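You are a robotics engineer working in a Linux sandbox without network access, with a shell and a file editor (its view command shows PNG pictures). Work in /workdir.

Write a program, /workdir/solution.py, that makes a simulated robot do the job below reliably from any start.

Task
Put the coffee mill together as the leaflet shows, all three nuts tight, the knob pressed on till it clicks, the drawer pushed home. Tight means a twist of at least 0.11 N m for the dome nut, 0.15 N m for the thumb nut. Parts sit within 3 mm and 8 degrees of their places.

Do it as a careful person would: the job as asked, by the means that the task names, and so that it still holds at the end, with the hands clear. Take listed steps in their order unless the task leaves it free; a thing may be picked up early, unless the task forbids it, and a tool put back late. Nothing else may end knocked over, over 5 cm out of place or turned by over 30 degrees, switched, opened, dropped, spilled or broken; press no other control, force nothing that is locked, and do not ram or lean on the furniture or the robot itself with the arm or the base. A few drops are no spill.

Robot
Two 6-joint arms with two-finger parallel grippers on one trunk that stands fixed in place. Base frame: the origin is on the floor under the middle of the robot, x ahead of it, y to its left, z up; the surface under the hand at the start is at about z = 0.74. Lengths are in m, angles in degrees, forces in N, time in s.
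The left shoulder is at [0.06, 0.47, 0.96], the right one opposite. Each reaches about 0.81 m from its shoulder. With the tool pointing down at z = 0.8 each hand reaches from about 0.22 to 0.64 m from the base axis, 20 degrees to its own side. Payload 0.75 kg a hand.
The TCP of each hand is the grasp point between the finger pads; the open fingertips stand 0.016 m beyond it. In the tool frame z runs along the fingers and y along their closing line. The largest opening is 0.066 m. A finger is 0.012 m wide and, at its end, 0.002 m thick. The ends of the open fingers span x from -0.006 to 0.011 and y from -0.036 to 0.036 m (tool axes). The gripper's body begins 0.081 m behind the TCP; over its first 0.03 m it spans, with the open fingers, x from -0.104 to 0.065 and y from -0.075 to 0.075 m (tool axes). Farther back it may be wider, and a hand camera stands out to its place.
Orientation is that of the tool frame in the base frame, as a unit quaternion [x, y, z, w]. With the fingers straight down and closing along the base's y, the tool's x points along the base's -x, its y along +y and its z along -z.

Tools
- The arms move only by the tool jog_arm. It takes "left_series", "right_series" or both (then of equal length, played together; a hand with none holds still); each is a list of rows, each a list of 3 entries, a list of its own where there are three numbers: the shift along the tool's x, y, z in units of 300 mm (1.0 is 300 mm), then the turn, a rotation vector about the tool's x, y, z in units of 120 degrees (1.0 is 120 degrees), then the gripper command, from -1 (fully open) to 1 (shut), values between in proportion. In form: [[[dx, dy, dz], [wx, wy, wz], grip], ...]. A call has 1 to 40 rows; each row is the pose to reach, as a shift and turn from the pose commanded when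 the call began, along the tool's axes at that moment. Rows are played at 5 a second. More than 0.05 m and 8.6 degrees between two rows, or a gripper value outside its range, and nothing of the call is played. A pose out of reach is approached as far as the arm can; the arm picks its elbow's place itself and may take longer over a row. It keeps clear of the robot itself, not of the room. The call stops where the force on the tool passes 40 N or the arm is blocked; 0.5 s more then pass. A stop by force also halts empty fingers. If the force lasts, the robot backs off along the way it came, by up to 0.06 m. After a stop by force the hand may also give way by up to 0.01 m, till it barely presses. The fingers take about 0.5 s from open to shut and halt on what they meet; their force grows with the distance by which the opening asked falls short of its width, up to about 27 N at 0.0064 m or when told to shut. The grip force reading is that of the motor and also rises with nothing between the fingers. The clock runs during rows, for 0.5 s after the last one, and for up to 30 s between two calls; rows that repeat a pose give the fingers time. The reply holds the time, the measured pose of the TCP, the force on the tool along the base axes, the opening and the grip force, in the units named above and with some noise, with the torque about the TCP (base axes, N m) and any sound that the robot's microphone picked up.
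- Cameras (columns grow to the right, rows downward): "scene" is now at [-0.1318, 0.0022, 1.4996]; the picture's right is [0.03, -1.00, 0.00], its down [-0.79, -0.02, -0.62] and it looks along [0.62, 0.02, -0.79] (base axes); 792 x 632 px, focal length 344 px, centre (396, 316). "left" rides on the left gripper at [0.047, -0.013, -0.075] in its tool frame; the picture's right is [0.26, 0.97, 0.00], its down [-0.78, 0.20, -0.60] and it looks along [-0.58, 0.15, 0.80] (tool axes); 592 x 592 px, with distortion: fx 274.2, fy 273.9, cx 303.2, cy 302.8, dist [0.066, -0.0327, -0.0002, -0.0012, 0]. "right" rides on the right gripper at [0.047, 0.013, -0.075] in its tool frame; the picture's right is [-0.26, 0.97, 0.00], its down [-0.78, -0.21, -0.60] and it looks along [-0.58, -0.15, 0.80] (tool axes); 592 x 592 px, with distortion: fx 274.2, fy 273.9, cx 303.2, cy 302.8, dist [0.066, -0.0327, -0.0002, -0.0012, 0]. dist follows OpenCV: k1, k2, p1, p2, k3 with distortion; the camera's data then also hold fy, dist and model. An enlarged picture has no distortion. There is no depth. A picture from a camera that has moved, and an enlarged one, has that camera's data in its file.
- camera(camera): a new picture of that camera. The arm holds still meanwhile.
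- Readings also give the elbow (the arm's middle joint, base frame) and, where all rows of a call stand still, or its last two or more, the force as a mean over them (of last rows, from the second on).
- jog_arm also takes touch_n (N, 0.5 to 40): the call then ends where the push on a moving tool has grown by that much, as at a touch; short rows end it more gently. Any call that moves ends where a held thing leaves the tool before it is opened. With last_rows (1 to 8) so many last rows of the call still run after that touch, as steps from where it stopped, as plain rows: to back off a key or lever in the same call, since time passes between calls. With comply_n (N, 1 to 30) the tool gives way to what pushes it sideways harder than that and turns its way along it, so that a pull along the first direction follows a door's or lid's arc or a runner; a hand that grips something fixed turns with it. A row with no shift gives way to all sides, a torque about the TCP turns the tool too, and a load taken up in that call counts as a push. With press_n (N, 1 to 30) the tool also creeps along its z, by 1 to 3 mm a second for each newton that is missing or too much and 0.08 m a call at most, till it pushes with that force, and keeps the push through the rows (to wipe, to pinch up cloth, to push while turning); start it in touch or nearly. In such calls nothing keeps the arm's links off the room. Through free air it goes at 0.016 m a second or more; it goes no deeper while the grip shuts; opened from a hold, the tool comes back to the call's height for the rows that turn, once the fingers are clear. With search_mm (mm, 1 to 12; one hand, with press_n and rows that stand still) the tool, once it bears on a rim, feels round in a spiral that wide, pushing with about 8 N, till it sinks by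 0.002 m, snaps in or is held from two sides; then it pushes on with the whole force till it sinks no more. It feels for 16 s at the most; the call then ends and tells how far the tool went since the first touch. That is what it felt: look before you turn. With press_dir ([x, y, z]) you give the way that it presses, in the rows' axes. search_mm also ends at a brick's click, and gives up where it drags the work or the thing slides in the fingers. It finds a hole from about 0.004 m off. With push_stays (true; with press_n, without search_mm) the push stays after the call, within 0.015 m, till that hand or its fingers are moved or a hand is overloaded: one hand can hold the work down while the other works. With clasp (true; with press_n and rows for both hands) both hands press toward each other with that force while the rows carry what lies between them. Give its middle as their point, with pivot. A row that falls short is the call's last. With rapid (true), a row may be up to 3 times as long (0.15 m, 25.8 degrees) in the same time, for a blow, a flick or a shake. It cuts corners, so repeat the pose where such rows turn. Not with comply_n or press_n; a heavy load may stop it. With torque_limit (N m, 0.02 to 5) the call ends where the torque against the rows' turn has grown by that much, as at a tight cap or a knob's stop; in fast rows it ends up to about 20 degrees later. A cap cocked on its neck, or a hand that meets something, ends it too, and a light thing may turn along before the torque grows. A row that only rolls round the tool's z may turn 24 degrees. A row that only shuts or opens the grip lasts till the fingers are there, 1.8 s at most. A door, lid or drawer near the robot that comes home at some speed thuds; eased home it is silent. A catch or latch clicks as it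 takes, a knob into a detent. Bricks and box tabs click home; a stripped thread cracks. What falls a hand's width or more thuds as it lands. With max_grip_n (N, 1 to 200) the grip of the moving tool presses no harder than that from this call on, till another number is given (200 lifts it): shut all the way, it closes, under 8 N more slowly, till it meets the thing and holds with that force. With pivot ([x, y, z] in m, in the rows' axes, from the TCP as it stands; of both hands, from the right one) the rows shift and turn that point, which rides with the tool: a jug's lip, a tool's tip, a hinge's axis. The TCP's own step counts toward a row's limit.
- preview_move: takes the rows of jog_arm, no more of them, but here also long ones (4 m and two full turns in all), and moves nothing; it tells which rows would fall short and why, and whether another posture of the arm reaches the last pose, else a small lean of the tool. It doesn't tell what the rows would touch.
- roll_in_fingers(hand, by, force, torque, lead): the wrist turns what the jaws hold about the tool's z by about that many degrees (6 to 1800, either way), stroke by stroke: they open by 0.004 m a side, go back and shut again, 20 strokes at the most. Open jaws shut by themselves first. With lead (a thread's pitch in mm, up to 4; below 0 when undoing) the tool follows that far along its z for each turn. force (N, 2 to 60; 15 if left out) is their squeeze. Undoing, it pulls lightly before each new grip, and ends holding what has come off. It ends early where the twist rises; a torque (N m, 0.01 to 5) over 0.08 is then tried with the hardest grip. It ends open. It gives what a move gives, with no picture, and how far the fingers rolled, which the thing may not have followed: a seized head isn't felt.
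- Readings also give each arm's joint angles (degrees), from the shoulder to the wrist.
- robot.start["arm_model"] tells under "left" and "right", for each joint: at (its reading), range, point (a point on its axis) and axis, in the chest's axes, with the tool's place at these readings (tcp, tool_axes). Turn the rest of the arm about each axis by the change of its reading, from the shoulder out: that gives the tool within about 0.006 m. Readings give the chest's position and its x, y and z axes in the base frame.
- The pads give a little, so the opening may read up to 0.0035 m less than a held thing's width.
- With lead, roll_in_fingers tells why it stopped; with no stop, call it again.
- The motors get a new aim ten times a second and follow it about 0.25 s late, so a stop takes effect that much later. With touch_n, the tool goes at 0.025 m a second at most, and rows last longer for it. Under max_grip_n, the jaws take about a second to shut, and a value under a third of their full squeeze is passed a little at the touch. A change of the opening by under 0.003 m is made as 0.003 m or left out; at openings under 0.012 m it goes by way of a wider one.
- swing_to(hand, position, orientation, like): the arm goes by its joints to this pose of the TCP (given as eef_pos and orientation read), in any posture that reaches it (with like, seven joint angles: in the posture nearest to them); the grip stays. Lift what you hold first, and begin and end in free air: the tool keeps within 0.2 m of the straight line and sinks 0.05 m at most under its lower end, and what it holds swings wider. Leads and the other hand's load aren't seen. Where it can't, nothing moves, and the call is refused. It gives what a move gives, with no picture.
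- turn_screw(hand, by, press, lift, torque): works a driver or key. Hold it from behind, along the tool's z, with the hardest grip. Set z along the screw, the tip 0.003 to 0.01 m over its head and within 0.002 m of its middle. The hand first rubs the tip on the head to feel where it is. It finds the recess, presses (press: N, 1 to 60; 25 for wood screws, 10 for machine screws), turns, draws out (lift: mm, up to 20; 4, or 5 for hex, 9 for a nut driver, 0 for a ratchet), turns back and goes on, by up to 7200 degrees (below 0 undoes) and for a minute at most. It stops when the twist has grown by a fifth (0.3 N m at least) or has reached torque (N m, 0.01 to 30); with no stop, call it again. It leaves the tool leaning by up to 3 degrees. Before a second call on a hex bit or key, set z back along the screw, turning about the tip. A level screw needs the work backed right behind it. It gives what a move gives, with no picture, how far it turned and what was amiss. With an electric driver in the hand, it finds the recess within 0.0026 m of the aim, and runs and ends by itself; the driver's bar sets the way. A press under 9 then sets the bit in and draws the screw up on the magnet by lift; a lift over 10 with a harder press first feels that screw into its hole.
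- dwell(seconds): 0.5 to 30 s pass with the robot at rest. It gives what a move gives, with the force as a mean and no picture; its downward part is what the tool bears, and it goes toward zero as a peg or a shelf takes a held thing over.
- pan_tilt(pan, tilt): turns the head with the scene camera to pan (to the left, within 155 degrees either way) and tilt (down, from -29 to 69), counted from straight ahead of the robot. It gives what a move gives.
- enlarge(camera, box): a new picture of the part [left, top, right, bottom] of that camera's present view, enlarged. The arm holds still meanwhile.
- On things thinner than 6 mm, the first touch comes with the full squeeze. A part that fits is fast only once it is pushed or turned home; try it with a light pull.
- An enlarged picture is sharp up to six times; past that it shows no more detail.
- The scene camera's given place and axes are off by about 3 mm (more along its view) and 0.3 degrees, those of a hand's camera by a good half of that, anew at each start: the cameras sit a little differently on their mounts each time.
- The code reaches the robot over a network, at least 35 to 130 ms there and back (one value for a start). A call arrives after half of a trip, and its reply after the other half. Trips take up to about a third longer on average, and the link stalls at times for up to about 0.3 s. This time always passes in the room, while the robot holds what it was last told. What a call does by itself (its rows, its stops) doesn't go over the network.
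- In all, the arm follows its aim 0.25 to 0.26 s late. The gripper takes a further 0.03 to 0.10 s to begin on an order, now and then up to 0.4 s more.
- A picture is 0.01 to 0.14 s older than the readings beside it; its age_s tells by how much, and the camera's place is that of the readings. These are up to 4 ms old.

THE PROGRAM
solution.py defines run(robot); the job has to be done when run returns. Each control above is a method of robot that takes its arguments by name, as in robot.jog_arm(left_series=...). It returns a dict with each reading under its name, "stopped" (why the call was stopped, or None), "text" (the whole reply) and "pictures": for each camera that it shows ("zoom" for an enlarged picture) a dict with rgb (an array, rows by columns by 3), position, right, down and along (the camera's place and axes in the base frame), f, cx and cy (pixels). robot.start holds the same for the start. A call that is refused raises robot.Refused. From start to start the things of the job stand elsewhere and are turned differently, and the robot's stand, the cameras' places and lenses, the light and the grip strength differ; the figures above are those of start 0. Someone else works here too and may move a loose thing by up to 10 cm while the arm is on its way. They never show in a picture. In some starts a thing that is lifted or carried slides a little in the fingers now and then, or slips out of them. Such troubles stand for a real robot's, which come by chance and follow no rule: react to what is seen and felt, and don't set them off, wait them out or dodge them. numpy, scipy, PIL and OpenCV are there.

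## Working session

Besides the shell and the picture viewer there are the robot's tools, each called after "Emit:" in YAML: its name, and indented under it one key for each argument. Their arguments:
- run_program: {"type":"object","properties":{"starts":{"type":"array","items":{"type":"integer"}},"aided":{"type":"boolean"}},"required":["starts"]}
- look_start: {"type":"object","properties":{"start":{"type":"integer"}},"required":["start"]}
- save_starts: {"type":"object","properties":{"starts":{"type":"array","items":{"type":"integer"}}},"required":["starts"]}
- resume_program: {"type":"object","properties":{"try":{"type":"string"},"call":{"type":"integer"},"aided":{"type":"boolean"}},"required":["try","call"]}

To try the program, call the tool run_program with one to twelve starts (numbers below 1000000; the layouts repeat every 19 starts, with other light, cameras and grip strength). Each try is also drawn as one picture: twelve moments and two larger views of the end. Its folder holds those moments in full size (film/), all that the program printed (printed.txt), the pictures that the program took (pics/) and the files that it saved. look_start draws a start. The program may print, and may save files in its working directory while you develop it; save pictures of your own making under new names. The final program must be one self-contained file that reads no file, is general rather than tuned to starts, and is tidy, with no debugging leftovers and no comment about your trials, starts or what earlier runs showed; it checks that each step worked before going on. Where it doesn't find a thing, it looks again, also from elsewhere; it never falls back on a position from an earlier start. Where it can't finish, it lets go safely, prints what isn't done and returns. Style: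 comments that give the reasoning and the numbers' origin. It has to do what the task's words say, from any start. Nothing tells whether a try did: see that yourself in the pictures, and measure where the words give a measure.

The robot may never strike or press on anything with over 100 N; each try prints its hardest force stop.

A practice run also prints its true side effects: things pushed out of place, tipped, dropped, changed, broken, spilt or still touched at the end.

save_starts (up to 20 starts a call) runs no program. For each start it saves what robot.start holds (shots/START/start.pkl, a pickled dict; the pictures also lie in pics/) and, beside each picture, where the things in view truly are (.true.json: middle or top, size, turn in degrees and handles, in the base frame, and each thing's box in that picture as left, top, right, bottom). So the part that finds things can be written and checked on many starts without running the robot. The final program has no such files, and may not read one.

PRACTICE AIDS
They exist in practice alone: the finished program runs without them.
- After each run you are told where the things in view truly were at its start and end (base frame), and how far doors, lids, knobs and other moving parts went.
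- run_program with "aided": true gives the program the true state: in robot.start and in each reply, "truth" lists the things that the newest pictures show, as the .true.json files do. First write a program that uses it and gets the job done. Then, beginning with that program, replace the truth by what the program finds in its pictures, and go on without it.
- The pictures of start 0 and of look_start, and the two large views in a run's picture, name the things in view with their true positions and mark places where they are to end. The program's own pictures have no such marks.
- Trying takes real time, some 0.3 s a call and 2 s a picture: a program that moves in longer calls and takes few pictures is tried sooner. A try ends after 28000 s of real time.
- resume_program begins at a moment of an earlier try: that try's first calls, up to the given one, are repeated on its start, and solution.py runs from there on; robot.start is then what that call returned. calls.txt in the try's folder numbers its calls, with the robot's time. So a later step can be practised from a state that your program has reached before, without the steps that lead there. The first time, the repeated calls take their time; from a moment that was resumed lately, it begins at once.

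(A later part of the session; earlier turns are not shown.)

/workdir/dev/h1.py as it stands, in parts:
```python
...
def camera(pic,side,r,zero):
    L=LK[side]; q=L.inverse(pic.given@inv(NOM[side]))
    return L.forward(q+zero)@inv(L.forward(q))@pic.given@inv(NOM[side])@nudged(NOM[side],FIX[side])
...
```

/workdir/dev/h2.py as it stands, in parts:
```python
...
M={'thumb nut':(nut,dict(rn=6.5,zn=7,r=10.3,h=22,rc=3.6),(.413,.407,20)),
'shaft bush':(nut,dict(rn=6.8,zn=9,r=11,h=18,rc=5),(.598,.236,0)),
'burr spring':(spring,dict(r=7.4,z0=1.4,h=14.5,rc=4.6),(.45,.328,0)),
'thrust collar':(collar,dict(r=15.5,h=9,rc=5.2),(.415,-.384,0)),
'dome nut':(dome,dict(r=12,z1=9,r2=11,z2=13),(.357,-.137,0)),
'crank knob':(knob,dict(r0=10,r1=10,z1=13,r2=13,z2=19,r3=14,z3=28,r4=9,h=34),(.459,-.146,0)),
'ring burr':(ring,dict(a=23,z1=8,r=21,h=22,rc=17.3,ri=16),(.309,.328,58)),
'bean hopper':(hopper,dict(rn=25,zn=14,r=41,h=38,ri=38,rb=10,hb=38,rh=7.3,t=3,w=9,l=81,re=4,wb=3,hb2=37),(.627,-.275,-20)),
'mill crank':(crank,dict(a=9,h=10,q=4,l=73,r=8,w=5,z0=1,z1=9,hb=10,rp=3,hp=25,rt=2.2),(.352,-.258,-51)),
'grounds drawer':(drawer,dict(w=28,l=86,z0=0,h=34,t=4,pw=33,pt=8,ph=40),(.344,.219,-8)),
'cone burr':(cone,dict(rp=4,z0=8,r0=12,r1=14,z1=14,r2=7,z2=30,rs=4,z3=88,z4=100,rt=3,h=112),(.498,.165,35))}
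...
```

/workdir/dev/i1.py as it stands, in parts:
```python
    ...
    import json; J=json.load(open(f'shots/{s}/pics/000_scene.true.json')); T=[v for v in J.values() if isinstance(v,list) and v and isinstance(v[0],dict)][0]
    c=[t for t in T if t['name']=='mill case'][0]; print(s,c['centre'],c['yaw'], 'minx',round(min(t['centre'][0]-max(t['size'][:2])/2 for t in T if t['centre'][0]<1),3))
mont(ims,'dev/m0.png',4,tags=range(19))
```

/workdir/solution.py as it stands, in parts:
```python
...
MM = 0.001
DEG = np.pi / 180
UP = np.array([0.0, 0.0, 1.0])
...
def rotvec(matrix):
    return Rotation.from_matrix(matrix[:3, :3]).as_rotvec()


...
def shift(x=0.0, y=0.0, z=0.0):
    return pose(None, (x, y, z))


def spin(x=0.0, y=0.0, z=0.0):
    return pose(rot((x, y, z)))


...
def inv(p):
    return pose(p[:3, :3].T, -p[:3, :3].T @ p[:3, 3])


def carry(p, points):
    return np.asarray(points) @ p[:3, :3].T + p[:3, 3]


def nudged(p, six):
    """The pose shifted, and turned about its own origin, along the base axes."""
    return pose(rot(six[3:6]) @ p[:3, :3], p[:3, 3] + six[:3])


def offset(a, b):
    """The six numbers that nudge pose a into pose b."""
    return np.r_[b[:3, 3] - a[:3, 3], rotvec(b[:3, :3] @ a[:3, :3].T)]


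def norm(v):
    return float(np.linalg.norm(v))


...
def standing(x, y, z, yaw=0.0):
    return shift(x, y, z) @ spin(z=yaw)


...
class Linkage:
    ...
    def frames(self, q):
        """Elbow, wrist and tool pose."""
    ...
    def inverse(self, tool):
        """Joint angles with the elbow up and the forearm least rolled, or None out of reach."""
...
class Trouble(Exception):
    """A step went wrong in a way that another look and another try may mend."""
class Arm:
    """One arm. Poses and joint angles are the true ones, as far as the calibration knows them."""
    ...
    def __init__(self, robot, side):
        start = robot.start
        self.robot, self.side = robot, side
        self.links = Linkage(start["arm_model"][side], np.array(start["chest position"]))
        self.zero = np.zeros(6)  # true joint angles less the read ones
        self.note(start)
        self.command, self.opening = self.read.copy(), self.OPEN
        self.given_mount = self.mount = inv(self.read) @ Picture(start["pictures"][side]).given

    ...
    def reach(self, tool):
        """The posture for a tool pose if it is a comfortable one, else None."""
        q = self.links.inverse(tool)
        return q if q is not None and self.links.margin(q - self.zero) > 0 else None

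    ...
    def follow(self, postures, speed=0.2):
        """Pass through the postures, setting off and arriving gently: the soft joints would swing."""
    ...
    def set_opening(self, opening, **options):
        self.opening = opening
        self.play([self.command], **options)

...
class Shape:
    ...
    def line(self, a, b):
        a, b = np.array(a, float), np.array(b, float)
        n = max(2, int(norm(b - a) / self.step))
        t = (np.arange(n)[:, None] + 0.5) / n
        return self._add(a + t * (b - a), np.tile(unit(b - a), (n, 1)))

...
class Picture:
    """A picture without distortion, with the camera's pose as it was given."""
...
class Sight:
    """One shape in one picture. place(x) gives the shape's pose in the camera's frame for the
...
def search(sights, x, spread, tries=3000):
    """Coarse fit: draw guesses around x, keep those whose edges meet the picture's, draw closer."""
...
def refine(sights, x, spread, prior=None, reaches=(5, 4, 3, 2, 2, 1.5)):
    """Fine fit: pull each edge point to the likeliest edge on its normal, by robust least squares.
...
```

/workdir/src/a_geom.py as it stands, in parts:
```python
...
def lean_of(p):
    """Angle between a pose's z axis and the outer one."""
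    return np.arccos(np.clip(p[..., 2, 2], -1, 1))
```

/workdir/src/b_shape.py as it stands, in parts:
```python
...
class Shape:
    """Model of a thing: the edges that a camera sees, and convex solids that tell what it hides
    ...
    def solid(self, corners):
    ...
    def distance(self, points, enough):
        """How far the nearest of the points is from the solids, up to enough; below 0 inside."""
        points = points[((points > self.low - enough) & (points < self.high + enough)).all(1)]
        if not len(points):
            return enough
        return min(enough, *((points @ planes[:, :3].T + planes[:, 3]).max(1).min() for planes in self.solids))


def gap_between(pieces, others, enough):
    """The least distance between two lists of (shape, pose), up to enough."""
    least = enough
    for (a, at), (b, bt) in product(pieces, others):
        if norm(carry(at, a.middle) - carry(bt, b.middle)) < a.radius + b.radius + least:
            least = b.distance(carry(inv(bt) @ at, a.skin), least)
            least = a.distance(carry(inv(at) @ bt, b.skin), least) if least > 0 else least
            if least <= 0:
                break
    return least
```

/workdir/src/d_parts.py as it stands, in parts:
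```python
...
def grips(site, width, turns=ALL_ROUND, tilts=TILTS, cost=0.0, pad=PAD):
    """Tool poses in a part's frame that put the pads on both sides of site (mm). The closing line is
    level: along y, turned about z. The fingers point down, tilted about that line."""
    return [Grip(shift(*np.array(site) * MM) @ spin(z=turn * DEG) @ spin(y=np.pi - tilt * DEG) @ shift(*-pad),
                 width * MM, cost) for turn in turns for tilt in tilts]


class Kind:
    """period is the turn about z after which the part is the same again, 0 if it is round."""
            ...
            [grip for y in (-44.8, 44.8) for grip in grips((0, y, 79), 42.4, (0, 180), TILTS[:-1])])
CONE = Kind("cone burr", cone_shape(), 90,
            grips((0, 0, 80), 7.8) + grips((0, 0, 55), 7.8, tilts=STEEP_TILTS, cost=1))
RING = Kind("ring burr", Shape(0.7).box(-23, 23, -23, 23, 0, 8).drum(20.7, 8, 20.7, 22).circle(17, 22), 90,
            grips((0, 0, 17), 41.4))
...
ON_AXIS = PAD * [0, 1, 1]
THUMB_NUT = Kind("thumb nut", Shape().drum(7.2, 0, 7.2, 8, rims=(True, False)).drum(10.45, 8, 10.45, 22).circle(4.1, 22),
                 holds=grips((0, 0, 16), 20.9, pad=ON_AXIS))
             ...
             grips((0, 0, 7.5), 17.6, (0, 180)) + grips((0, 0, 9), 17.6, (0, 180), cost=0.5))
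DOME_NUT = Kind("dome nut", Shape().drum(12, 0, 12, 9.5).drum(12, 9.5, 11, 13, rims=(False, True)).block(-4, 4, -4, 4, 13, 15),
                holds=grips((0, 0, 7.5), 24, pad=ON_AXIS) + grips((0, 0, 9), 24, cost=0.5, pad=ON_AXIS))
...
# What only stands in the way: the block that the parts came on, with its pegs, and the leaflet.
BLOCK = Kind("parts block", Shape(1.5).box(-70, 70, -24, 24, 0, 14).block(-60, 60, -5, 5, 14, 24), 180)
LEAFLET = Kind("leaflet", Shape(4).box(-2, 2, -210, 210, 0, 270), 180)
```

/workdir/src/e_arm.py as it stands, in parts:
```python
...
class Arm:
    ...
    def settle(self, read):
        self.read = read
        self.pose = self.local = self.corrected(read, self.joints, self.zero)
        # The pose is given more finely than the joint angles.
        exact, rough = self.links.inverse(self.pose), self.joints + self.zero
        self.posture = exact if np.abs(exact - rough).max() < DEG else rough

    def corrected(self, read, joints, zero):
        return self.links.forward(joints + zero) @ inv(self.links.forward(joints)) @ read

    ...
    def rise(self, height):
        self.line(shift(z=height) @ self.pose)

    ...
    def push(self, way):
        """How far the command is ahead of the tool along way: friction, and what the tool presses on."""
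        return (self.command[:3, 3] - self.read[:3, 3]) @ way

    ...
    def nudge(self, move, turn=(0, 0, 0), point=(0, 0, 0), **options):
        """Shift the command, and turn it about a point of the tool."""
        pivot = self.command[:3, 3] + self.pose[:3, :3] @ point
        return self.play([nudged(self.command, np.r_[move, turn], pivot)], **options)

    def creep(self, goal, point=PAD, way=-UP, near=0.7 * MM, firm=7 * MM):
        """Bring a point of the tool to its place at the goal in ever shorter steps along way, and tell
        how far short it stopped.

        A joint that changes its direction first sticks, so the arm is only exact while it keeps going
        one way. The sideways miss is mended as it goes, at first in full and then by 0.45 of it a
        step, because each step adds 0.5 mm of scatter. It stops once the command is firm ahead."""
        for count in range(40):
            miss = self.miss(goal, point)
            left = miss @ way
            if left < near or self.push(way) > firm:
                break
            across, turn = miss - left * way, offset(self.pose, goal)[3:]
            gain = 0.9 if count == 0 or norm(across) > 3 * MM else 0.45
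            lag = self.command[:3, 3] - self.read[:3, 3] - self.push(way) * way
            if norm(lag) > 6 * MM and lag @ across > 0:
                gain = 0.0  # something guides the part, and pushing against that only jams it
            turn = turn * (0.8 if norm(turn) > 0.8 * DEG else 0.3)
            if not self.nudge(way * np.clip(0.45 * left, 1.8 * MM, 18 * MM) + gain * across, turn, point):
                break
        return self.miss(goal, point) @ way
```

```bash
cd /workdir; cat > src/f_bench.py <<'EOF'


# ---------------------------------------------------------------- what the robot knows

class Thing:
    """A thing on the table, in a hand or in the mill. local is its pose in its parent's frame."""

    def __init__(self, kind, local=None):
        self.kind, self.local, self.parent = kind, local, None

    @property
    def pose(self):
        return self.local if self.parent is None else self.parent.pose @ self.local

    @property
    def piece(self):
        return self.kind.shape, self.pose

    @property
    def corners(self):
        return carry(self.pose, self.kind.shape.corners)

    def attach(self, parent):
        self.local = self.pose if parent is None else inv(parent.pose) @ self.pose
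        self.parent = parent

    def rides_on(self, other):
        return self is other or self.parent is other or isinstance(self.parent, Thing) and self.parent.rides_on(other)


class Doubt:
    """How far a thing may be from where it is believed: shifts in mm and turns in degrees about
    the pivot, all in its parent's frame."""

    def __init__(self, thing, shifts, turns, pivot=None):
        self.thing, self.pivot = thing, pivot
        six = np.r_[np.ones(3) * shifts * MM, np.ones(3) * turns * DEG]
        self.axes, self.spread = np.eye(6)[six > 0], six[six > 0]

    def local(self, x):
        return nudged(self.thing.local, x @ self.axes, self.pivot)


class Bench:
    """The things and the arms: measures them, and moves the arms clear of them."""

    # The robot's own platform overhangs the table, and a wall stands close on its right.
    PLATFORM_X, PLATFORM_Z, WALL_Y = 0.185, 0.83, -0.6

    def __init__(self, robot):
        self.robot = robot
        self.arms = [Arm(robot, side) for side in ("left", "right")]
        self.things = []

    @property
    def placed(self):
        return [thing for thing in self.things if thing.local is not None]

    def other(self, arm):
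        return self.arms[arm is self.arms[0]]

    # -------- measuring

    def snap(self, arm, points=None):
        """A picture by the hand camera, enlarged round the points if there are any."""
        if points is None:
            picture = Picture(self.robot.camera(camera=arm.side)["pictures"][arm.side])
        else:
            pixels = arm.lens.pixels(carry(inv(arm.pose @ arm.mount), points))
            # Enlarging by more than six shows no more detail.
            size = int(np.clip(np.ptp(pixels, axis=0).max() + 16, arm.lens.size[0] / 6, arm.lens.size[0]))
            corner = np.clip((pixels.min(0) + pixels.max(0) - size) / 2, 0, arm.lens.size - size).astype(int)
            box = [*corner.tolist(), *(corner + size).tolist()]
            picture = Picture(self.robot.enlarge(camera=arm.side, box=box)["pictures"]["zoom"])
        arm.settle(picture.given @ inv(arm.given_mount))
        picture.pose = arm.pose @ arm.mount
        return picture

    def measure(self, pictures, doubts):
        """Fit the doubted things, with all that rides on them, to the pictures. Tells for each of them
        what share of its edges was found."""
        ends = np.cumsum([len(doubt.spread) for doubt in doubts])
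        slots = {doubt.thing: (doubt, slice(end - len(doubt.spread), end)) for doubt, end in zip(doubts, ends)}
        spread = np.concatenate([doubt.spread for doubt in doubts])

        def where(thing, x):
            local = slots[thing][0].local(x[slots[thing][1]]) if thing in slots else thing.local
            return local if thing.parent is None else where(thing.parent, x) @ local

        sights = {thing: [] for thing in self.placed if any(thing.rides_on(root) for root in slots)}
        for picture in pictures:
            back = inv(picture.pose)
            places = {thing: lambda x, thing=thing, back=back: back @ where(thing, x) for thing in self.placed}
            hands = [(shape, lambda x, at=back @ at: at, MM) for arm in self.arms
                     for shape, at in arm.pieces(arm.pose, arm.gap)[:2]]
            for thing, own in sights.items():
                screens = [(t.kind.shape, place, 0.4 * MM) for t, place in places.items() if t is not thing]
                own.append(Sight(picture, thing.kind.shape, places[thing], screens + hands))
        x = np.zeros(len(spread))
        for root, (_, slot) in slots.items():
            riders = [sight for thing, own in sights.items() if thing.rides_on(root) for sight in own]
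            x = search(riders, x, np.diag(spread)[slot])
        x, _ = refine(sum(sights.values(), []), x, spread)
        self.fitted(pictures, sights, x, slots)  # dev
        for thing, (doubt, slot) in slots.items():
            thing.local = doubt.local(x[slot])
        return {thing: np.average([s.support for s in own], weights=[len(s.points) + 1e-6 for s in own])
                for thing, own in sights.items()}

    # -------- keeping clear

    def obstacles(self, *but):
        return [thing.piece for thing in self.placed if not any(thing.rides_on(other) for other in but)]

    def clearance(self, arm, q, gap, obstacles, enough):
        """Room round an arm with its load: to the table, and to everything else."""
        forearm, tool = arm.links.frames(q)
        pieces = arm.pieces(tool, gap) + [(FOREARM, forearm)]
        pieces += [(thing.kind.shape, tool @ thing.local) for thing in self.things if thing.parent is arm]
        x, y, z = np.vstack([carry(at, shape.corners) for shape, at in pieces]).T
        room = min(np.maximum(x - self.PLATFORM_X, z - self.PLATFORM_Z).min(), y.min() - self.WALL_Y, enough)
        return z.min() - TABLE, gap_between(pieces, obstacles, room)

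    def travel(self, arm, tool, alone=True):
        """Take an arm to a tool pose by its joints, raised as far as it takes to pass over everything.
        It always ends by lowering, which leaves the shoulder ready for a descent."""
        other = self.other(arm)
        if alone and norm(other.pose[:3, 3] - self.parking(other)[:3, 3]) > 0.05:
            self.park(other)
        first, last = arm.posture, arm.reach(tool)
        obstacles = self.obstacles(arm) + other.pieces(other.pose, other.gap)
        # On the way the arm may be up to 25 mm off its path.
        wanted = min(0.025, *(min(self.clearance(arm, q, arm.gap, obstacles, 0.03)) - 0.004 for q in (first, last)))
        for rises in sorted(product((0, 8, 16, 26), (4, 10, 18, 26)), key=sum):
            corners = [first, first + arm.SHOULDER * rises[0] * DEG, last + arm.SHOULDER * rises[1] * DEG, last]
            path = np.vstack([np.linspace(a, b, int(np.abs((b - a) * [1, 1, 1, 0.5, 0.5, 0.25]).max() / DEG / 3) + 2)[1:]
                              for a, b in zip(corners, corners[1:])])
            if all(min(self.clearance(arm, q, arm.gap, obstacles, 0.03)) > wanted for q in path):
                return arm.follow(path)
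        raise Trouble(f"no free way for the {arm.side} arm")

    @staticmethod
    def parking(arm):
        """High up beside the work, where the hand hides nothing from the scene camera."""
        return standing(0.4, 0.43 * np.sign(arm.links.shoulder[1]), TABLE + 0.31) @ spin(y=np.pi)

    def park(self, arm):
        self.travel(arm, self.parking(arm), alone=False)

    def viewpoint(self, arm, point, distance, turn=0.0, tilt=20 * DEG):
        """A tool pose that points at point from a distance, with its azimuth about turn off the
        line from the shoulder and about that tilt."""
        way = point - arm.links.shoulder
        wishes = sorted(product(np.arange(-90, 91, 15) * DEG, np.arange(-20, 61, 10) * DEG),
                        key=lambda w: 0.5 * (w[0] - turn) ** 2 + (w[1] - tilt) ** 2)
        obstacles = self.obstacles(arm)
        for azimuth, lean in wishes:
            tool = standing(*point, np.arctan2(way[1], way[0]) + azimuth) @ spin(y=np.pi - lean) @ shift(z=-distance)
            if arm.strain(tool) < 2.5 and min(self.clearance(arm, arm.reach(tool), arm.OPEN, obstacles, 0.05)) > 0.04:
                return tool
        return None

    # -------- calibration

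    def calibrate(self, case):
        """The joints read up to a few degrees wrong, by the same amount throughout. Each hand looks at
        the case from three sides; the offsets are those that make all views agree that it stands
        level on the table, near where the scene camera saw it."""
        seen, views = case.local, []
        for arm in self.arms:
            count = 0
            for turn, tilt in ((0, 25), (45, 15), (-45, 30), (0, 10), (20, 40)):
                tool = self.viewpoint(arm, carry(case.local, [0, 0, 0.08]), 0.15, turn * DEG, tilt * DEG)
                if count == 3 or tool is None:
                    break
                self.travel(arm, tool)
                picture, before = self.snap(arm), case.local
                wrist = carry(arm.pose, [0, 0, -arm.links.hand])
                doubt = Doubt(case, 4, 1.0, carry(before, [0, 0, 0.08])) if count else Doubt(case, 6, 3, wrist)
                support = self.measure([picture], [doubt])[case]
                found, case.local = inv(arm.pose) @ case.local, before
                if support > 0.6:
                    count += 1
                    views.append((arm, arm.read, arm.joints, found))
                    case.local = self.solve_offsets(views, seen)
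            if count < 2:
                raise Trouble(f"the {arm.side} camera does not make out the case")

    def solve_offsets(self, views, seen):
        def case_at(x):
            return nudged(seen, np.r_[x[12:14], 0, 0, 0, x[14]])

        def errors(x):
            zeros = dict(zip(self.arms, x[:12].reshape(2, 6)))
            misses = [offset(case_at(x), arm.corrected(read, joints, zeros[arm]) @ found)
                      for arm, read, joints, found in views]
            # A view is good to about 1 mm and 0.35 degrees.
            return np.r_[x / spread, np.ravel(np.array(misses) / ([MM] * 3 + [0.35 * DEG] * 3))]

        spread = np.r_[np.tile([0.5, 0.5, 0.5, 3, 3, 3], 2) * DEG, 5 * MM, 5 * MM, DEG]
        result = least_squares(errors, np.zeros(15), x_scale=spread, loss="soft_l1", f_scale=2)
        print('calib', (result.x[:12] / DEG).round(2), (result.x[12:14] / MM).round(1), result.fun[15:].reshape(-1, 6)[-1].round(1))  # dev
        for arm, zero in zip(self.arms, result.x[:12].reshape(2, 6)):
            arm.zero = zero
            arm.settle(arm.read)
        return case_at(result.x)
EOF
cat > src/h_hands.py <<'EOF'


# ---------------------------------------------------------------- picking and putting

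Plan = namedtuple("Plan", "arm grip goal cost")
HOVER = 0.045  # a descent this long lets the arm settle on its line, and the camera sees past the part


class Hands:
    """Chooses how to hold a thing, picks it up and puts it down."""

    def __init__(self, bench):
        self.bench = bench

    @staticmethod
    def effort(arm, tools, height):
        """Strain at the tool poses and above them, and a charge for tilting the hand."""
        strain = np.maximum(arm.strain(tools), arm.strain(shift(z=height) @ tools))
        return strain + ((np.pi - lean_of(tools)) / (40 * DEG)) ** 2

    def room(self, arm, tool, width, height, obstacles):
        """The widest of two openings with which the hand can come down on a tool pose, else None."""
        for spare in (16 * MM, 8 * MM):
            gap = min(width + spare, arm.OPEN)
            rooms = (self.bench.clearance(arm, arm.links.inverse(shift(z=z) @ tool), gap, obstacles, 0.01)
                     for z in np.r_[0, 0.008, np.arange(0.02, height, 0.02), height])
            if all(table > 0.5 * MM and rest > 2 * MM for table, rest in rooms):
                return gap
        return None

    def plan(self, thing, start, goals, height=HOVER, upright=False, limit=np.inf):
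        """The easiest way to take a thing from start to one of the goals in one grip, or None.
        height is how far above the goal the descent begins; upright asks for no tilt."""
        kind, goals = thing.kind, np.array(goals)
        extra = np.array([grip.cost for grip in kind.grips])
        if upright:
            extra[lean_of(kind.tools) < np.pi - DEG] = np.inf
        costs = np.array([self.effort(arm, start @ kind.tools, HOVER) + extra
                          + self.effort(arm, goals[:, None] @ kind.tools, height) for arm in self.bench.arms])
        others, known = self.bench.obstacles(thing, *self.bench.arms), {}

        def free(arm, place, grip, height):
            tool = place @ grip.tool
            key = (arm, *tool.round(4).flat)
            if key not in known:
                known[key] = self.room(arm, tool, grip.width, height, others + [(kind.shape, place)]) is not None
            return known[key]

        for index in np.argsort(costs, axis=None)[:np.count_nonzero(costs < limit)]:
            a, n, g = np.unravel_index(index, costs.shape)
            arm, grip = self.bench.arms[a], kind.grips[g]
            if free(arm, start, grip, HOVER) and free(arm, goals[n], grip, height):
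                return Plan(arm, grip, goals[n], costs[a, n, g])
        return None

    def close_look(self, arm, thing):
        """Measure a thing on the table in this arm's own frame."""
        if thing.kind is CASE:
            doubt, picture = Doubt(thing, 4, (0.6, 0.6, 1.5)), self.bench.snap(arm)
        else:
            margin = np.array(list(product((-1, 1), (-1, 1), (0,)))) * 0.01
            picture = self.bench.snap(arm, (thing.corners[:, None] + margin).reshape(-1, 3))
            turning = thing.kind.period or lean_of(thing.pose) > 30 * DEG
            doubt = Doubt(thing, (5, 5, 1.5), (0.5, 0.5, 5 if turning else 0), thing.corners.mean(0))
        if self.bench.measure([picture], [doubt])[thing] < 0.5:
            raise Trouble(f"the {thing.kind.name} is not where it was seen")

    def pick(self, thing, plan):
        """Close the jaws on a thing."""
        arm, grip = plan.arm, plan.grip
        arm.opening = arm.OPEN
        for _ in range(3):
            aimed = thing.pose @ grip.tool
            self.bench.travel(arm, shift(z=HOVER) @ aimed)
            self.close_look(arm, thing)
            change = offset(aimed, thing.pose @ grip.tool)
            if norm(change[:2]) < 8 * MM and norm(change[3:]) < 10 * DEG:
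                break
        tool = thing.pose @ grip.tool
        arm.reach(tool)
        opening = self.room(arm, tool, grip.width, HOVER, self.bench.obstacles())
        if opening is None:
            raise Trouble(f"no room for the fingers round the {thing.kind.name}")
        arm.opening = opening
        if arm.creep(tool, near=MM) > 3 * MM:
            raise Trouble(f"the fingers met something above the {thing.kind.name}")
        miss = inv(tool) @ arm.pose
        print('pick', thing.kind.name, arm.side, 'miss', (miss[:3, 3] / MM).round(1), (rotvec(miss) / DEG).round(1))  # dev
        arm.set_opening(0.0)
        print('gap', arm.gap, grip.width)  # dev
        # The pads give, so the opening reads up to 3.5 mm less than the width.
        if not -5 * MM < arm.gap - grip.width < 2 * MM:
            raise Trouble(f"the jaws missed the {thing.kind.name}")
        thing.attach(arm)
        if thing.kind is not CASE:
            # The jaws have drawn the part into their middle.
            thing.local = shift(y=-carry(thing.local @ grip.tool, PAD)[1]) @ thing.local

    def release(self, thing, parent=None, height=HOVER):
        arm = thing.parent
        thing.attach(parent)
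        arm.set_opening(arm.gap + 12 * MM)
        arm.rise(height)

    def held_doubt(self, thing):
        """A held thing can slide along the pads and swing about the closing line."""
        return Doubt(thing, (1.5, 0.5, 1.5), (1, 3, 2 if thing.kind.period else 0), PAD)
EOF
cat > dev/hooks.py <<'EOF'


# ================================================================ development hooks
import pickle, time, io, base64, zlib, traceback
np.set_printoptions(precision=3, suppress=True, linewidth=220)
KINDS = {k.name: k for k in list(globals().values()) if isinstance(k, Kind)}
TRUE_NAMES = {'mill case': CASE, 'cone burr': CONE, 'ring burr': RING, 'bean hopper': HOPPER, 'thumb nut': THUMB_NUT, 'shaft bush': BUSH,
              'burr spring': SPRING, 'thrust collar': COLLAR, 'mill crank': CRANK, 'dome nut': DOME_NUT, 'crank knob': KNOB,
              'grounds drawer': DRAWER, 'parts block': BLOCK, 'coffee mill leaflet': LEAFLET}


class Spy:
    """Counts calls and keeps the last truth."""
    def __init__(self, robot, calls=0):
        self.r, self.start, self.Refused, self.calls, self.t, self.pics = robot, robot.start, robot.Refused, calls, 0, 0
        self.truth = robot.start.get('truth') or []

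    def __getattr__(self, name):
        def call(**kw):
            r = getattr(self.r, name)(**kw)
            self.calls += 1
            self.pics += len(r.get('pictures') or {})
            self.t = r.get('t', self.t)
            if r.get('pictures'): self.truth = r.get('truth') or []
            extra = [l for l in r['text'].split('\n') if name not in ('camera', 'enlarge') and not any(l.startswith(k) for k in ('t:', 'left_', 'right_', 'chest', 'head pan', 'left joints', 'right joints', 'truth'))]
            if extra or r['stopped']: print(f'   [{self.calls} {name}]', r['stopped'], ' | '.join(extra)[:400])
            return r
        return call


def true_pose(t):
    k = TRUE_NAMES[t['name']]
    W = standing(*t['centre'][:2], t['foot_top_z'][0], t['yaw'] * DEG)
    if t['tilt'] > 45:
        return standing(*t['centre'], t['yaw'] * DEG + np.pi) @ spin(y=t['tilt'] * DEG) @ shift(*-k.shape.middle)
    return W @ shift(*(-k.shape.middle * [1, 1, 0]))


COUNT = [0]
def fitted(self, pictures, sights, x, slots):
    COUNT[0] += 1
    ims = []
    for p in pictures:
        im = p.rgb.copy()
        for own in sights.values():
            for s in own:
                if s.picture is p and len(s.points):
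                    for u in np.rint(p.pixels(carry(s.place(x), s.points))).astype(int):
                        im[max(u[1], 0):u[1] + 2, max(u[0], 0):u[0] + 2] = (0, 255, 0)
        ims.append(im)
    names = '+'.join(t.kind.name.split()[0] for t in slots)
    h = max(i.shape[0] for i in ims)
    cv2.imwrite(f'ov{COUNT[0]:03d}_{names}.jpg', np.hstack([np.pad(i, ((0, h - i.shape[0]), (0, 0), (0, 0))) for i in ims])[..., ::-1], [1, 85])
    with open(f'fit{COUNT[0]:03d}.pkl', 'wb') as f:
        pickle.dump(dict(pics=self.robot.pics, cams=[(p.pose, p.given, p.f, p.centre) for p in pictures], arms=[(a.side, a.pose, a.gap) for a in self.arms],
                         things=[(t.kind.name, t.local, self.things.index(t.parent) if t.parent in self.things else getattr(t.parent, 'side', None)) for t in self.things],
                         doubts=[(self.things.index(t), d.axes, d.spread, d.pivot, x[sl]) for t, (d, sl) in slots.items()], truth=self.robot.truth), f)
    print(f' fit {COUNT[0]} call {self.robot.calls} t {self.robot.t}:', '; '.join(
        f'{t.kind.name} {(x[sl] @ d.axes)[:3] / MM} {(x[sl] @ d.axes)[3:] / DEG}'.replace('  ', ' ') for t, (d, sl) in
        [(t, (d, sl)) for t, (d, sl) in slots.items()]), '|', ' '.join(f'{t.kind.name.split()[0]}:' + '/'.join(f'{s.support:.2f}({len(s.points)})' for s in own) for t, own in sights.items()))
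Bench.fitted = fitted
np.set_printoptions(precision=1, suppress=True, linewidth=220)


class _P(pickle.Pickler):
    def persistent_id(self, o):
        if isinstance(o, Spy): return 'robot'
        if isinstance(o, Kind): return 'kind:' + o.name
        if isinstance(o, Picture): return 'pic:' + repr((o.f, o.centre.tolist(), o.size.tolist()))
    def reducer_override(self, o):
        if type(o).__name__ in ('Arm', 'Linkage', 'Thing', 'Bench', 'Hands', 'Job', 'Survey'):
            return (getattr, (Make(), 'x')) if False else (dict, (), None, None, iter([('__cls__', type(o).__name__), *o.__dict__.items()]))
        return NotImplemented


def dump_state(obj, name):
    with open(name, 'wb') as f: _P(f).dump((obj, obj.bench.robot.calls, COUNT[0]))


def load_state(blob, robot):
    class U(pickle.Unpickler):
        def persistent_load(self, i):
            if i == 'robot': return robot
            if i.startswith('kind:'): return KINDS[i[5:]]
            f, c, s = eval(i[4:]); p = Picture.__new__(Picture); p.f, p.centre, p.size = f, np.array(c), np.array(s); return p
    raw, robot.calls, COUNT[0] = U(io.BytesIO(zlib.decompress(base64.b64decode(blob)))).load()
    memo = {}
    def build(o):
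        if id(o) in memo: return memo[id(o)]
        if isinstance(o, dict) and '__cls__' in o:
            cls = globals()[o['__cls__']]; n = memo[id(o)] = cls.__new__(cls)
            n.__dict__.update({k: build(v) for k, v in o.items() if k != '__cls__'}); return n
        if type(o) is list: n = memo[id(o)] = []; n += [build(v) for v in o]; return n
        if type(o) is dict: return {k: build(v) for k, v in o.items()}
        return o
    return build(raw)


def truth_things(bench, noise=3 * MM):
    bench.robot.camera(camera='scene')
    rng = np.random.default_rng(1); bias = rng.normal(size=2) * noise
    for t in bench.robot.truth:
        if t['name'] in TRUE_NAMES and t['centre'][0] < 1:
            bench.things.append(Thing(TRUE_NAMES[t['name']], shift(*(bias + rng.normal(size=2) * noise / 2), 0) @ true_pose(t)))
    print([(t.kind.name) for t in bench.things], [t for t in bench.robot.truth if 'leaflet' in t['name']])
EOF
cat > dev/x1.py <<'EOF'


def run(robot):
    robot = Spy(robot)
    bench = Bench(robot); hands = Hands(bench)
    for arm in bench.arms: print(arm.side, offset(arm.given_mount, arm.mount) * 1000); bench.park(arm)
    truth_things(bench)
    case = [t for t in bench.things if t.kind is CASE][0]
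    bench.calibrate(case)
    dump_state(hands, 'state0.pkl'); print('state0 at call', robot.calls)
    goals = [standing(0.36, 0.08, TABLE, y * DEG) for y in (-30, 0, 30, 150, 180, 210)]
    plan = hands.plan(case, case.pose, goals); arm = plan.arm
    print(arm.side, plan.cost, plan.goal)
    hands.pick(case, plan)
    print('f', arm.force, arm.torque)
    for k in range(5):
        arm.nudge(UP * 0.008); print(arm.pose[:3, 3] / MM, arm.force, arm.torque, arm.gap)
    bench.measure([bench.snap(arm)], [Doubt(case, 2, 3, PAD)]); print('case', case.pose[:3, 3] / MM, rotvec(case.pose) / DEG, [t for t in robot.truth if 'case' in t['name']])
    arm.rise(0.04); print(arm.force)
    arm.line(shift(z=0.06) @ plan.goal @ inv(case.local)); print(arm.force)
    bench.measure([bench.snap(arm)], [Doubt(case, 2, 3, PAD)]); print('case', case.pose[:3, 3] / MM, rotvec(case.pose) / DEG, [t for t in robot.truth if 'case' in t['name']])
    print(arm.creep(shift(z=-0.005) @ plan.goal @ inv(case.local)), arm.force)
    hands.release(case)
    hands.close_look(arm, case); print('case', case.pose[:3, 3] / MM, rotvec(case.pose) / DEG, [t for t in robot.truth if 'case' in t['name']])
    bench.park(arm)
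EOF
cat > dev/build.sh <<'EOF'
#!/bin/bash
# usage: build.sh [dev tail files...]
cd /workdir; cat src/*.py dev/hooks.py "$@" > solution.py; python -m py_compile solution.py && python -c "
import time;t=time.time();exec(open('/workdir/solution.py').read());print('import',round(time.time()-t,2))"
EOF
chmod +x dev/build.sh; dev/build.sh dev/x1.py; grep -h -A8 'mill leaflet' shots/*/pics/000_scene.true.json | tr -d ' \n' | grep -o '"name":"coffeemillleaflet"[^}]*' | head -5
```

```text
import 1.93
"name":"coffeemillleaflet","centre":[0.795,0.064,0.873],"size":[0.42,0.193,0.265],"yaw":-84.0,"tilt":0,"foot_top_z":[0.74,1.005],"box":[328,175,479,284]
"name":"coffeemillleaflet","centre":[0.743,0.125,0.873],"size":[0.42,0.193,0.265],"yaw":-88.0,"tilt":0,"foot_top_z":[0.74,1.005],"box":[328,75,498,212]
"name":"coffeemillleaflet","centre":[0.753,0.157,0.873],"size":[0.42,0.193,0.265],"yaw":-91.0,"tilt":0,"foot_top_z":[0.74,1.005],"box":[278,194,414,292]
"name":"coffeemillleaflet","centre":[0.647,0.038,0.873],"size":[0.42,0.193,0.265],"yaw":-87.0,"tilt":0,"foot_top_z":[0.74,1.005],"box":[292,155,465,280]
"name":"coffeemillleaflet","centre":[0.699,0.063,0.873],"size":[0.42,0.193,0.265],"yaw":-88.0,"tilt":0,"foot_top_z":[0.74,1.005],"box":[303,190,460,300]
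```

```bash
cd /workdir; python - <<'EOF'
s=open('src/d_parts.py').read()
s=s.replace('''LEAFLET = Kind("leaflet", Shape(4).box(-2, 2, -210, 210, 0, 270), 180)''','''LEAFLET = Kind("leaflet", Shape(4).solid([(x, *yz) for x in (-210, 210) for yz in ((-96, 0), (30, 265), (96, 0))]), 360)''')
open('src/d_parts.py','w').write(s)
EOF
dev/build.sh dev/x1.py
```

```text
import 0.85
```

Emit:
run_program:
  starts: [0]
  aided: true

```text
start 0: the program crashed; ended at 49 s after 19 calls; force stops 0; side effects: none; picture: runs/015_start0/film.png
truly, at the start (base frame, m): mill case middle [0.414, 0.022, 0.786], turned -87.0 degrees; cone burr middle [0.498, 0.165, 0.796], turned 35.0 degrees; ring burr middle [0.309, 0.328, 0.751], turned 58.0 degrees; bean hopper middle [0.627, -0.275, 0.759], turned -20.0 degrees; shaft bush middle [0.598, 0.236, 0.749], turned 125.0 degrees; burr spring middle [0.45, 0.328, 0.748], turned -17.0 degrees; thrust collar middle [0.415, -0.384, 0.744], turned -62.0 degrees; mill crank middle [0.352, -0.258, 0.752], turned -51.0 degrees; grounds drawer middle [0.344, 0.219, 0.76], turned -8.0 degrees; thumb nut middle [0.413, 0.407, 0.751], turned 20.0 degrees; dome nut middle [0.357, -0.137, 0.748], turned 158.0 degrees; crank knob middle [0.459, -0.146, 0.753], turned -41.0 degrees; parts block middle [0.5, 0.39, 0.752], turned -90.0 degrees
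truly, at the end (base frame, m): mill case middle [0.414, 0.022, 0.786], turned -87.0 degrees; cone burr middle [0.498, 0.165, 0.796], turned 35.0 degrees; ring burr middle [0.309, 0.328, 0.751], turned 58.0 degrees; bean hopper middle [0.627, -0.275, 0.759], turned -20.0 degrees; shaft bush middle [0.598, 0.236, 0.749], turned 125.0 degrees; burr spring middle [0.45, 0.328, 0.748], turned -17.0 degrees; thrust collar middle [0.415, -0.384, 0.744], turned -62.0 degrees; mill crank middle [0.352, -0.258, 0.752], turned -51.0 degrees; grounds drawer middle [0.344, 0.219, 0.76], turned -8.0 degrees; thumb nut middle [0.413, 0.407, 0.751], turned 20.0 degrees; thumb nut middle [0.526, -0.028, 0.751], turned 21.0 degrees; dome nut middle [0.357, -0.137, 0.748], turned 158.0 degrees; crank knob middle [0.459, -0.146, 0.753], turned -41.0 degrees; parts block middle [0.5, 0.39, 0.752], turned -90.0 degrees; coffee mill leaflet middle [0.791, 0.051, 0.873], turned -91.0 degrees
left [ 1.7 -0.2 -1.6 -0.2 -0.3  0.6]
right [ 3.5 -2.8 -2.9  0.3 -0.3  1.8]
['case', 'cone burr', 'ring burr', 'hopper', 'bush', 'spring', 'collar', 'crank', 'drawer', 'thumb nut', 'dome nut', 'knob', 'parts block'] []
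 fit 1 call 5 t 10.0: case [ 6.3 0.4 -3.1] [1. 1.9 1.5] | case:0.87(400)
calib [ 0.2 -0.3 -0.1  0.1 -1.5 -1.6  0.  -0.  -0.  -0.  -0.  -0. ] [ 3.8 -0.4] [ 0.1 -0.  -0.1  0.   0.3 -0. ]
 fit 2 call 7 t 13.4: case [-0.3 -0.2 0.8] [-0.2 -0.7 0.2] | case:0.98(400)
calib [ 0.1 -0.3 -0.2  0.4 -1.2 -2.  -0.   0.   0.   0.   0.  -0. ] [ 2.8 -0.4] [-0.3 -0.3  0.4 -0.4 -0.9  0.1]
 fit 3 call 9 t 19.8: case [ 0. -2.9 1.3] [ 0.1 0.1 -0. ] | case:0.91(400)
calib [ 0.2 -0.2 -0.2  0.2 -1.5 -1.8 -0.  -0.  -0.   0.   0.   0. ] [ 4.2 -1.7] [ 0.  -1.1  0.3  0.5 -0.   0.2]
 fit 4 call 12 t 29.9: case [-4.1 2.6 -0.7] [-0.1 0.1 0.1] | case:0.84(400)
calib [ 0.3 -0.2 -0.2  0.2 -1.5 -1.9 -0.3 -0.1 -0.  -0.2 -0.1  0.1] [ 3.3 -1.8] [-0.1  0.1 -0.  -0.2 -0.3 -0.2]
 fit 5 call 14 t 33.9: case [ 1.7 -1.2 -1.9] [-0.5 -0.3 -0.6] | case:0.92(400)
calib [ 0.3 -0.2 -0.2  0.2 -1.5 -1.7 -0.6 -0.1 -0.2  0.5  0.2 -0.9] [ 3.2 -2. ] [ 0.6 -0.1 -0.2 -0.1 -0.  -0.2]
 fit 6 call 16 t 40.4: case [-1.4 1.6 -0.8] [-0.1 -0.4 0.4] | case:0.94(400)
calib [ 0.3 -0.2 -0.2  0.2 -1.5 -1.7 -0.7 -0.1 -0.3  0.6  0.4 -0.8] [ 2.8 -2.5] [-0.3  0.6 -0.5 -0.4 -0.9  0.4]
state0 at call 16
left 0.2186641738021252 [[ 0.9  0.5  0.   0.4]
 [-0.5  0.9  0.   0.1]
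 [ 0.   0.   1.   0.7]
 [ 0.   0.   0.   1. ]]
 fit 7 call 19 t 49.2: case [0.8 0.7 0.6] [-0.1 -0. -0.2] | case:0.98(385)
Traceback (most recent call last):
  File "solution.py", line 1160, in run
    hands.pick(case, plan)
    ~~~~~~~~~~^^^^^^^^^^^^
  File "solution.py", line 1017, in pick
    raise Trouble(f"no room for the fingers round the {thing.kind.name}")
<run_path>.Trouble: no room for the fingers round the case
```

```bash
cd /workdir; python - <<'EOF'
s=open('src/h_hands.py').read()
s=s.replace('def room(self, arm, tool, width, height, obstacles):','def room(self, arm, tool, width, height, obstacles, least=1.5 * MM):')
s=s.replace('if all(table > 0.5 * MM and rest > 2 * MM for table, rest in rooms):','if all(table > least - MM and rest > least for table, rest in rooms):')
s=s.replace('opening = self.room(arm, tool, grip.width, HOVER, self.bench.obstacles())','opening = self.room(arm, tool, grip.width, HOVER, self.bench.obstacles(), least=-2 * MM)')
open('src/h_hands.py','w').write(s)
s=open('src/b_shape.py').read()
s=s.replace('''            least = a.distance(carry(inv(at) @ bt, b.skin), least) if least > 0 else least
            if least <= 0:
                break
    return least''','''            least = a.distance(carry(inv(at) @ bt, b.skin), least)
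    return least''').replace('''points = points[((points > self.low - enough) & (points < self.high + enough)).all(1)]''','''points = points[((points > self.low - max(enough, 0)) & (points < self.high + max(enough, 0))).all(1)]''')
open('src/b_shape.py','w').write(s)
EOF
dev/build.sh dev/x1.py
```

```text
import 0.82
```

Emit:
run_program:
  starts: [0]
  aided: true

```text
start 0: the program crashed; ended at 51 s after 20 calls; force stops 0; side effects: none; picture: runs/016_start0/film.png
truly, at the start (base frame, m): mill case middle [0.414, 0.022, 0.786], turned -87.0 degrees; cone burr middle [0.498, 0.165, 0.796], turned 35.0 degrees; ring burr middle [0.309, 0.328, 0.751], turned 58.0 degrees; bean hopper middle [0.627, -0.275, 0.759], turned -20.0 degrees; shaft bush middle [0.598, 0.236, 0.749], turned 125.0 degrees; burr spring middle [0.45, 0.328, 0.748], turned -17.0 degrees; thrust collar middle [0.415, -0.384, 0.744], turned -62.0 degrees; mill crank middle [0.352, -0.258, 0.752], turned -51.0 degrees; grounds drawer middle [0.344, 0.219, 0.76], turned -8.0 degrees; thumb nut middle [0.413, 0.407, 0.751], turned 20.0 degrees; dome nut middle [0.357, -0.137, 0.748], turned 158.0 degrees; crank knob middle [0.459, -0.146, 0.753], turned -41.0 degrees; parts block middle [0.5, 0.39, 0.752], turned -90.0 degrees
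truly, at the end (base frame, m): mill case middle [0.414, 0.022, 0.786], turned -87.0 degrees; cone burr middle [0.498, 0.165, 0.796], turned 35.0 degrees; ring burr middle [0.309, 0.328, 0.751], turned 58.0 degrees; bean hopper middle [0.627, -0.275, 0.759], turned -20.0 degrees; burr spring middle [0.45, 0.328, 0.748], turned -17.0 degrees; thrust collar middle [0.415, -0.384, 0.744], turned -62.0 degrees; mill crank middle [0.352, -0.258, 0.752], turned -51.0 degrees; grounds drawer middle [0.344, 0.219, 0.76], turned -8.0 degrees; thumb nut middle [0.413, 0.407, 0.751], turned 20.0 degrees; thumb nut middle [0.526, -0.028, 0.751], turned 21.0 degrees; dome nut middle [0.357, -0.137, 0.748], turned 158.0 degrees; crank knob middle [0.459, -0.146, 0.753], turned -41.0 degrees; parts block middle [0.5, 0.39, 0.752], turned -90.0 degrees; coffee mill leaflet middle [0.791, 0.051, 0.873], turned -91.0 degrees
left [ 1.7 -0.2 -1.6 -0.2 -0.3  0.6]
right [ 3.5 -2.8 -2.9  0.3 -0.3  1.8]
['case', 'cone burr', 'ring burr', 'hopper', 'bush', 'spring', 'collar', 'crank', 'drawer', 'thumb nut', 'dome nut', 'knob', 'parts block'] []
 fit 1 call 5 t 10.1: case [ 6.5 -1. -3. ] [1.2 1.9 1.6] | case:0.88(400)
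calib [ 0.2 -0.3 -0.1  0.1 -1.6 -1.6 -0.  -0.   0.  -0.  -0.  -0. ] [ 4.1 -1.2] [ 0.2 -0.  -0.1  0.1  0.3  0. ]
 fit 2 call 7 t 13.6: case [-0.6 -0.1 0.9] [-0.1 0.6 0.2] | case:0.96(400)
calib [ 0.3 -0.2 -0.1 -0.2 -1.9 -1.2  0.   0.  -0.  -0.  -0.  -0. ] [ 5.  -1.8] [-0.1 -0.   0.3 -0.3  0.5  0.5]
 fit 3 call 9 t 20.0: case [ 0.3 -0.6 -0.4] [ 0.4 -0.  0.1] | case:0.88(400)
calib [ 0.3 -0.3 -0.1 -0.1 -1.8 -1.3 -0.  -0.  -0.   0.  -0.   0. ] [ 4.9 -2. ] [ 0.3 -0.2 -0.1  0.9 -0.   0.2]
 fit 4 call 12 t 30.0: case [-5.6 3.1 -0.7] [-0.1 0.1 -0.1] | case:0.85(400)
calib [ 0.4 -0.3 -0.  -0.1 -1.8 -1.4 -0.4 -0.1 -0.  -0.1 -0.  -0.2] [ 3.6 -2.3] [-0.2  0.1 -0.  -0.3 -0.4 -0.2]
 fit 5 call 14 t 34.2: case [ 1.7 -1.1 -1.8] [-0.5 -0.3 -0.6] | case:0.90(400)
calib [ 0.4 -0.3 -0.  -0.1 -1.8 -1.2 -0.7 -0.1 -0.2  0.6  0.2 -1.1] [ 3.6 -2.5] [ 0.6 -0.1 -0.2 -0.1 -0.1 -0.2]
 fit 6 call 16 t 40.6: case [-1.4 1.5 -0.6] [-0.1 -0.3 0.3] | case:0.93(400)
calib [ 0.5 -0.3 -0.  -0.1 -1.8 -1.2 -0.7 -0.1 -0.2  0.7  0.4 -1.1] [ 3.1 -2.9] [-0.3  0.6 -0.4 -0.4 -0.7  0.4]
state0 at call 16
left 0.22882476439365032 [[ 0.9  0.5  0.   0.4]
 [-0.5  0.9  0.   0.1]
 [ 0.   0.   1.   0.7]
 [ 0.   0.   0.   1. ]]
 fit 7 call 19 t 49.5: case [1.2 1. 0. ] [ 0. -0.3 -0.1] | case:0.98(385)
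Traceback (most recent call last):
  File "solution.py", line 1158, in run
    hands.pick(case, plan)
    ~~~~~~~~~~^^^^^^^^^^^^
  File "solution.py", line 1018, in pick
    raise Trouble(f"the fingers met something above the {thing.kind.name}")
<run_path>.Trouble: the fingers met something above the case
```

```bash
cd /workdir; python - <<'EOF'
s=open('src/e_arm.py').read()
s=s.replace('''            if left < near or self.push(way) > firm:''','''            print('   creep', (miss / MM).round(1), (offset(self.pose, goal)[3:] / DEG).round(1), 'lead', (self.command[:3, 3] - self.read[:3, 3]) / MM, 'f', self.force)  # dev
            if left < near or self.push(way) > firm:''').replace('firm=7 * MM','firm=12 * MM')
open('src/e_arm.py','w').write(s)
EOF
cat > dev/resume.py <<'EOF'
# usage: resume.py state.pkl  -> writes dev/blob.py and prints the call number
import sys,base64,zlib,pickletools
raw=open(sys.argv[1],'rb').read()
open('/workdir/dev/blob.py','w').write('\nBLOB = '+repr(base64.b64encode(zlib.compress(raw)).decode())+'\n')
EOF
python dev/resume.py runs/016_start0/state0.pkl
python - <<'EOF'
s=open('/workdir/dev/x1.py').read()
a=s.index("    bench = Bench"); b=s.index("    goals =")
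s=s[:a]+"    hands = load_state(BLOB, robot); bench = hands.bench; case = bench.things[0]\n"+s[b:]
open('/workdir/dev/x2.py','w').write(s)
EOF
dev/build.sh dev/blob.py dev/x2.py; sed -n 14,20p runs/016_start0/calls.txt
```

```text
import 0.87
14 34.3 s camera
15 40.6 s jog_arm
16 40.7 s camera
17 45.2 s jog_arm
18 49.5 s jog_arm
19 49.5 s camera
20 51.1 s jog_arm
```

Emit:
resume_program:
  try: "016_start0"
  call: 16
  aided: true

```text
start 0: the program crashed; ended at 64 s after 17 calls; force stops 0; side effects: none; picture: runs/017_start0/film.png
truly, at the start (base frame, m): mill case middle [0.414, 0.022, 0.786], turned -87.0 degrees; cone burr middle [0.498, 0.165, 0.796], turned 35.0 degrees; ring burr middle [0.309, 0.328, 0.751], turned 58.0 degrees; bean hopper middle [0.627, -0.275, 0.759], turned -20.0 degrees; shaft bush middle [0.598, 0.236, 0.749], turned 125.0 degrees; burr spring middle [0.45, 0.328, 0.748], turned -17.0 degrees; thrust collar middle [0.415, -0.384, 0.744], turned -62.0 degrees; mill crank middle [0.352, -0.258, 0.752], turned -51.0 degrees; grounds drawer middle [0.344, 0.219, 0.76], turned -8.0 degrees; thumb nut middle [0.413, 0.407, 0.751], turned 20.0 degrees; dome nut middle [0.357, -0.137, 0.748], turned 158.0 degrees; crank knob middle [0.459, -0.146, 0.753], turned -41.0 degrees; parts block middle [0.5, 0.39, 0.752], turned -90.0 degrees
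truly, at the end (base frame, m): mill case middle [0.392, 0.046, 0.786], turned -77.0 degrees; cone burr middle [0.498, 0.165, 0.796], turned 35.0 degrees; ring burr middle [0.309, 0.328, 0.751], turned 58.0 degrees; bean hopper middle [0.627, -0.275, 0.759], turned -20.0 degrees; burr spring middle [0.45, 0.328, 0.748], turned -17.0 degrees; thrust collar middle [0.415, -0.384, 0.744], turned -62.0 degrees; mill crank middle [0.352, -0.258, 0.752], turned -51.0 degrees; grounds drawer middle [0.344, 0.219, 0.76], turned -8.0 degrees; thumb nut middle [0.413, 0.407, 0.751], turned 20.0 degrees; thumb nut middle [0.526, -0.028, 0.751], turned 21.0 degrees; dome nut middle [0.357, -0.137, 0.748], turned 158.0 degrees; crank knob middle [0.459, -0.146, 0.753], turned -41.0 degrees; parts block middle [0.5, 0.39, 0.752], turned -90.0 degrees; coffee mill leaflet middle [0.791, 0.051, 0.873], turned -91.0 degrees
.1]
 [ 0.   0.   1.   0.7]
 [ 0.   0.   0.   1. ]]
 fit 7 call 19 t 48.8: case [1.3 0.7 0.8] [-0.1 -0.3 -0.1] | case:0.99(385)
   creep [  0.1  -0.5 -42.8] [-0.5 -0.6 -0.2] lead [-1.3 -0.7 -3.2] f [-15.4  21.8  -2.9]
   creep [ -1.4   2.7 -30.7] [ 0.5  0.3 -0.2] lead [-2.6  1.9 -8.9] f [ 2.7 -5.2  6.9]
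   creep [ -0.3   0.4 -15.6] [ 0.5  0.3 -0.2] lead [-2.7  2.  -7.7] f [ 3.8 -4.5  5.4]
   creep [ 0.6 -0.7 -8.5] [ 0. -0.  0.] lead [-1.9  1.  -7.7] f [ 0.7 -0.2  5.4]
   creep [ 0.6 -0.5 -4.5] [ 0. -0.  0.] lead [-1.6  1.  -7.5] f [ 3.2 -1.2  4.6]
   creep [ 1.3 -1.2  0.2] [-0.3 -0.2  0.1] lead [-0.7  0.1 -4.9] f [-7.2  9.6  2.6]
pick case left miss [ 1.2 -1.2  0.2] [0.2 0.3 0.1]
gap 0.0424 0.0424
f [ 1.8 -1.3  7.6] [ 0.4  0.2 -0. ]
[373.4  16.7 830.3] [-1.5  1.9 -1.3] [-0.3 -0.6  0. ] 0.0424
[371.8  18.7 829.9] [-1.2  1.3 -7.4] [-0.4 -0.5 -0.1] 0.0424
[369.8  21.6 831.9] [ -9.8  15.1 -10.8] [-0.4 -0.2 -0.2] 0.0424
[368.7  22.9 834.8] [ -8.9  13.1 -13.1] [-0.3 -0.  -0.1] 0.0424
[367.7  24.2 837.1] [ -6.4   8.5 -16.4] [-0.3  0.1 -0.1] 0.0424
 fit 8 call 31 t 59.2: case [-0.3 -0.9 0.9] [ 1.3 -2.5 0.2] | case:0.98(310)
case [409.5  28.1 744.9] [ -2.1   2.3 -87.4] [{'name': 'mill case', 'centre': [0.406, 0.029, 0.79], 'size': [0.176, 0.136, 0.093], 'yaw': -88.0, 'tilt': 3, 'foot_top_z': [0.74, 0.841]}]
[  1.1  -1.6 -18.7]
   [33 jog_arm] stopped in row 8 (left hand): the held thing left the tool; the commanded pose is now the measured one stopped in row 8 (left hand): the held thing left the tool; the commanded pose is now the measured one
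Traceback (most recent call last):
  File "solution.py", line 1162, in run
    arm.line(shift(z=0.06) @ plan.goal @ inv(case.local)); print(arm.force)
    ~~~~~~~~^^^^^^^^^^^^^^^^^^^^^^^^^^^^^^^^^^^^^^^^^^^^^
  File "solution.py", line 684, in line
    self.follow(postures[np.cumprod(self.links.margin(postures - self.zero) > 0) > 0], speed)
    ~~~~~~~~~~~^^^^^^^^^^^^^^^^^^^^^^^^^^^^^^^^^^^^^^^^^^^^^^^^^^^^^^^^^^^^^^^^^^^^^^^^^^^^^^
  File "solution.py", line 679, in follow
    raise Trouble(f"the {self.side} arm was stopped on its way ({self.stopped})")
<run_path>.Trouble: the left arm was stopped on its way (stopped in row 8 (left hand): the held thing left the tool; the commanded pose is now the measured one)
```

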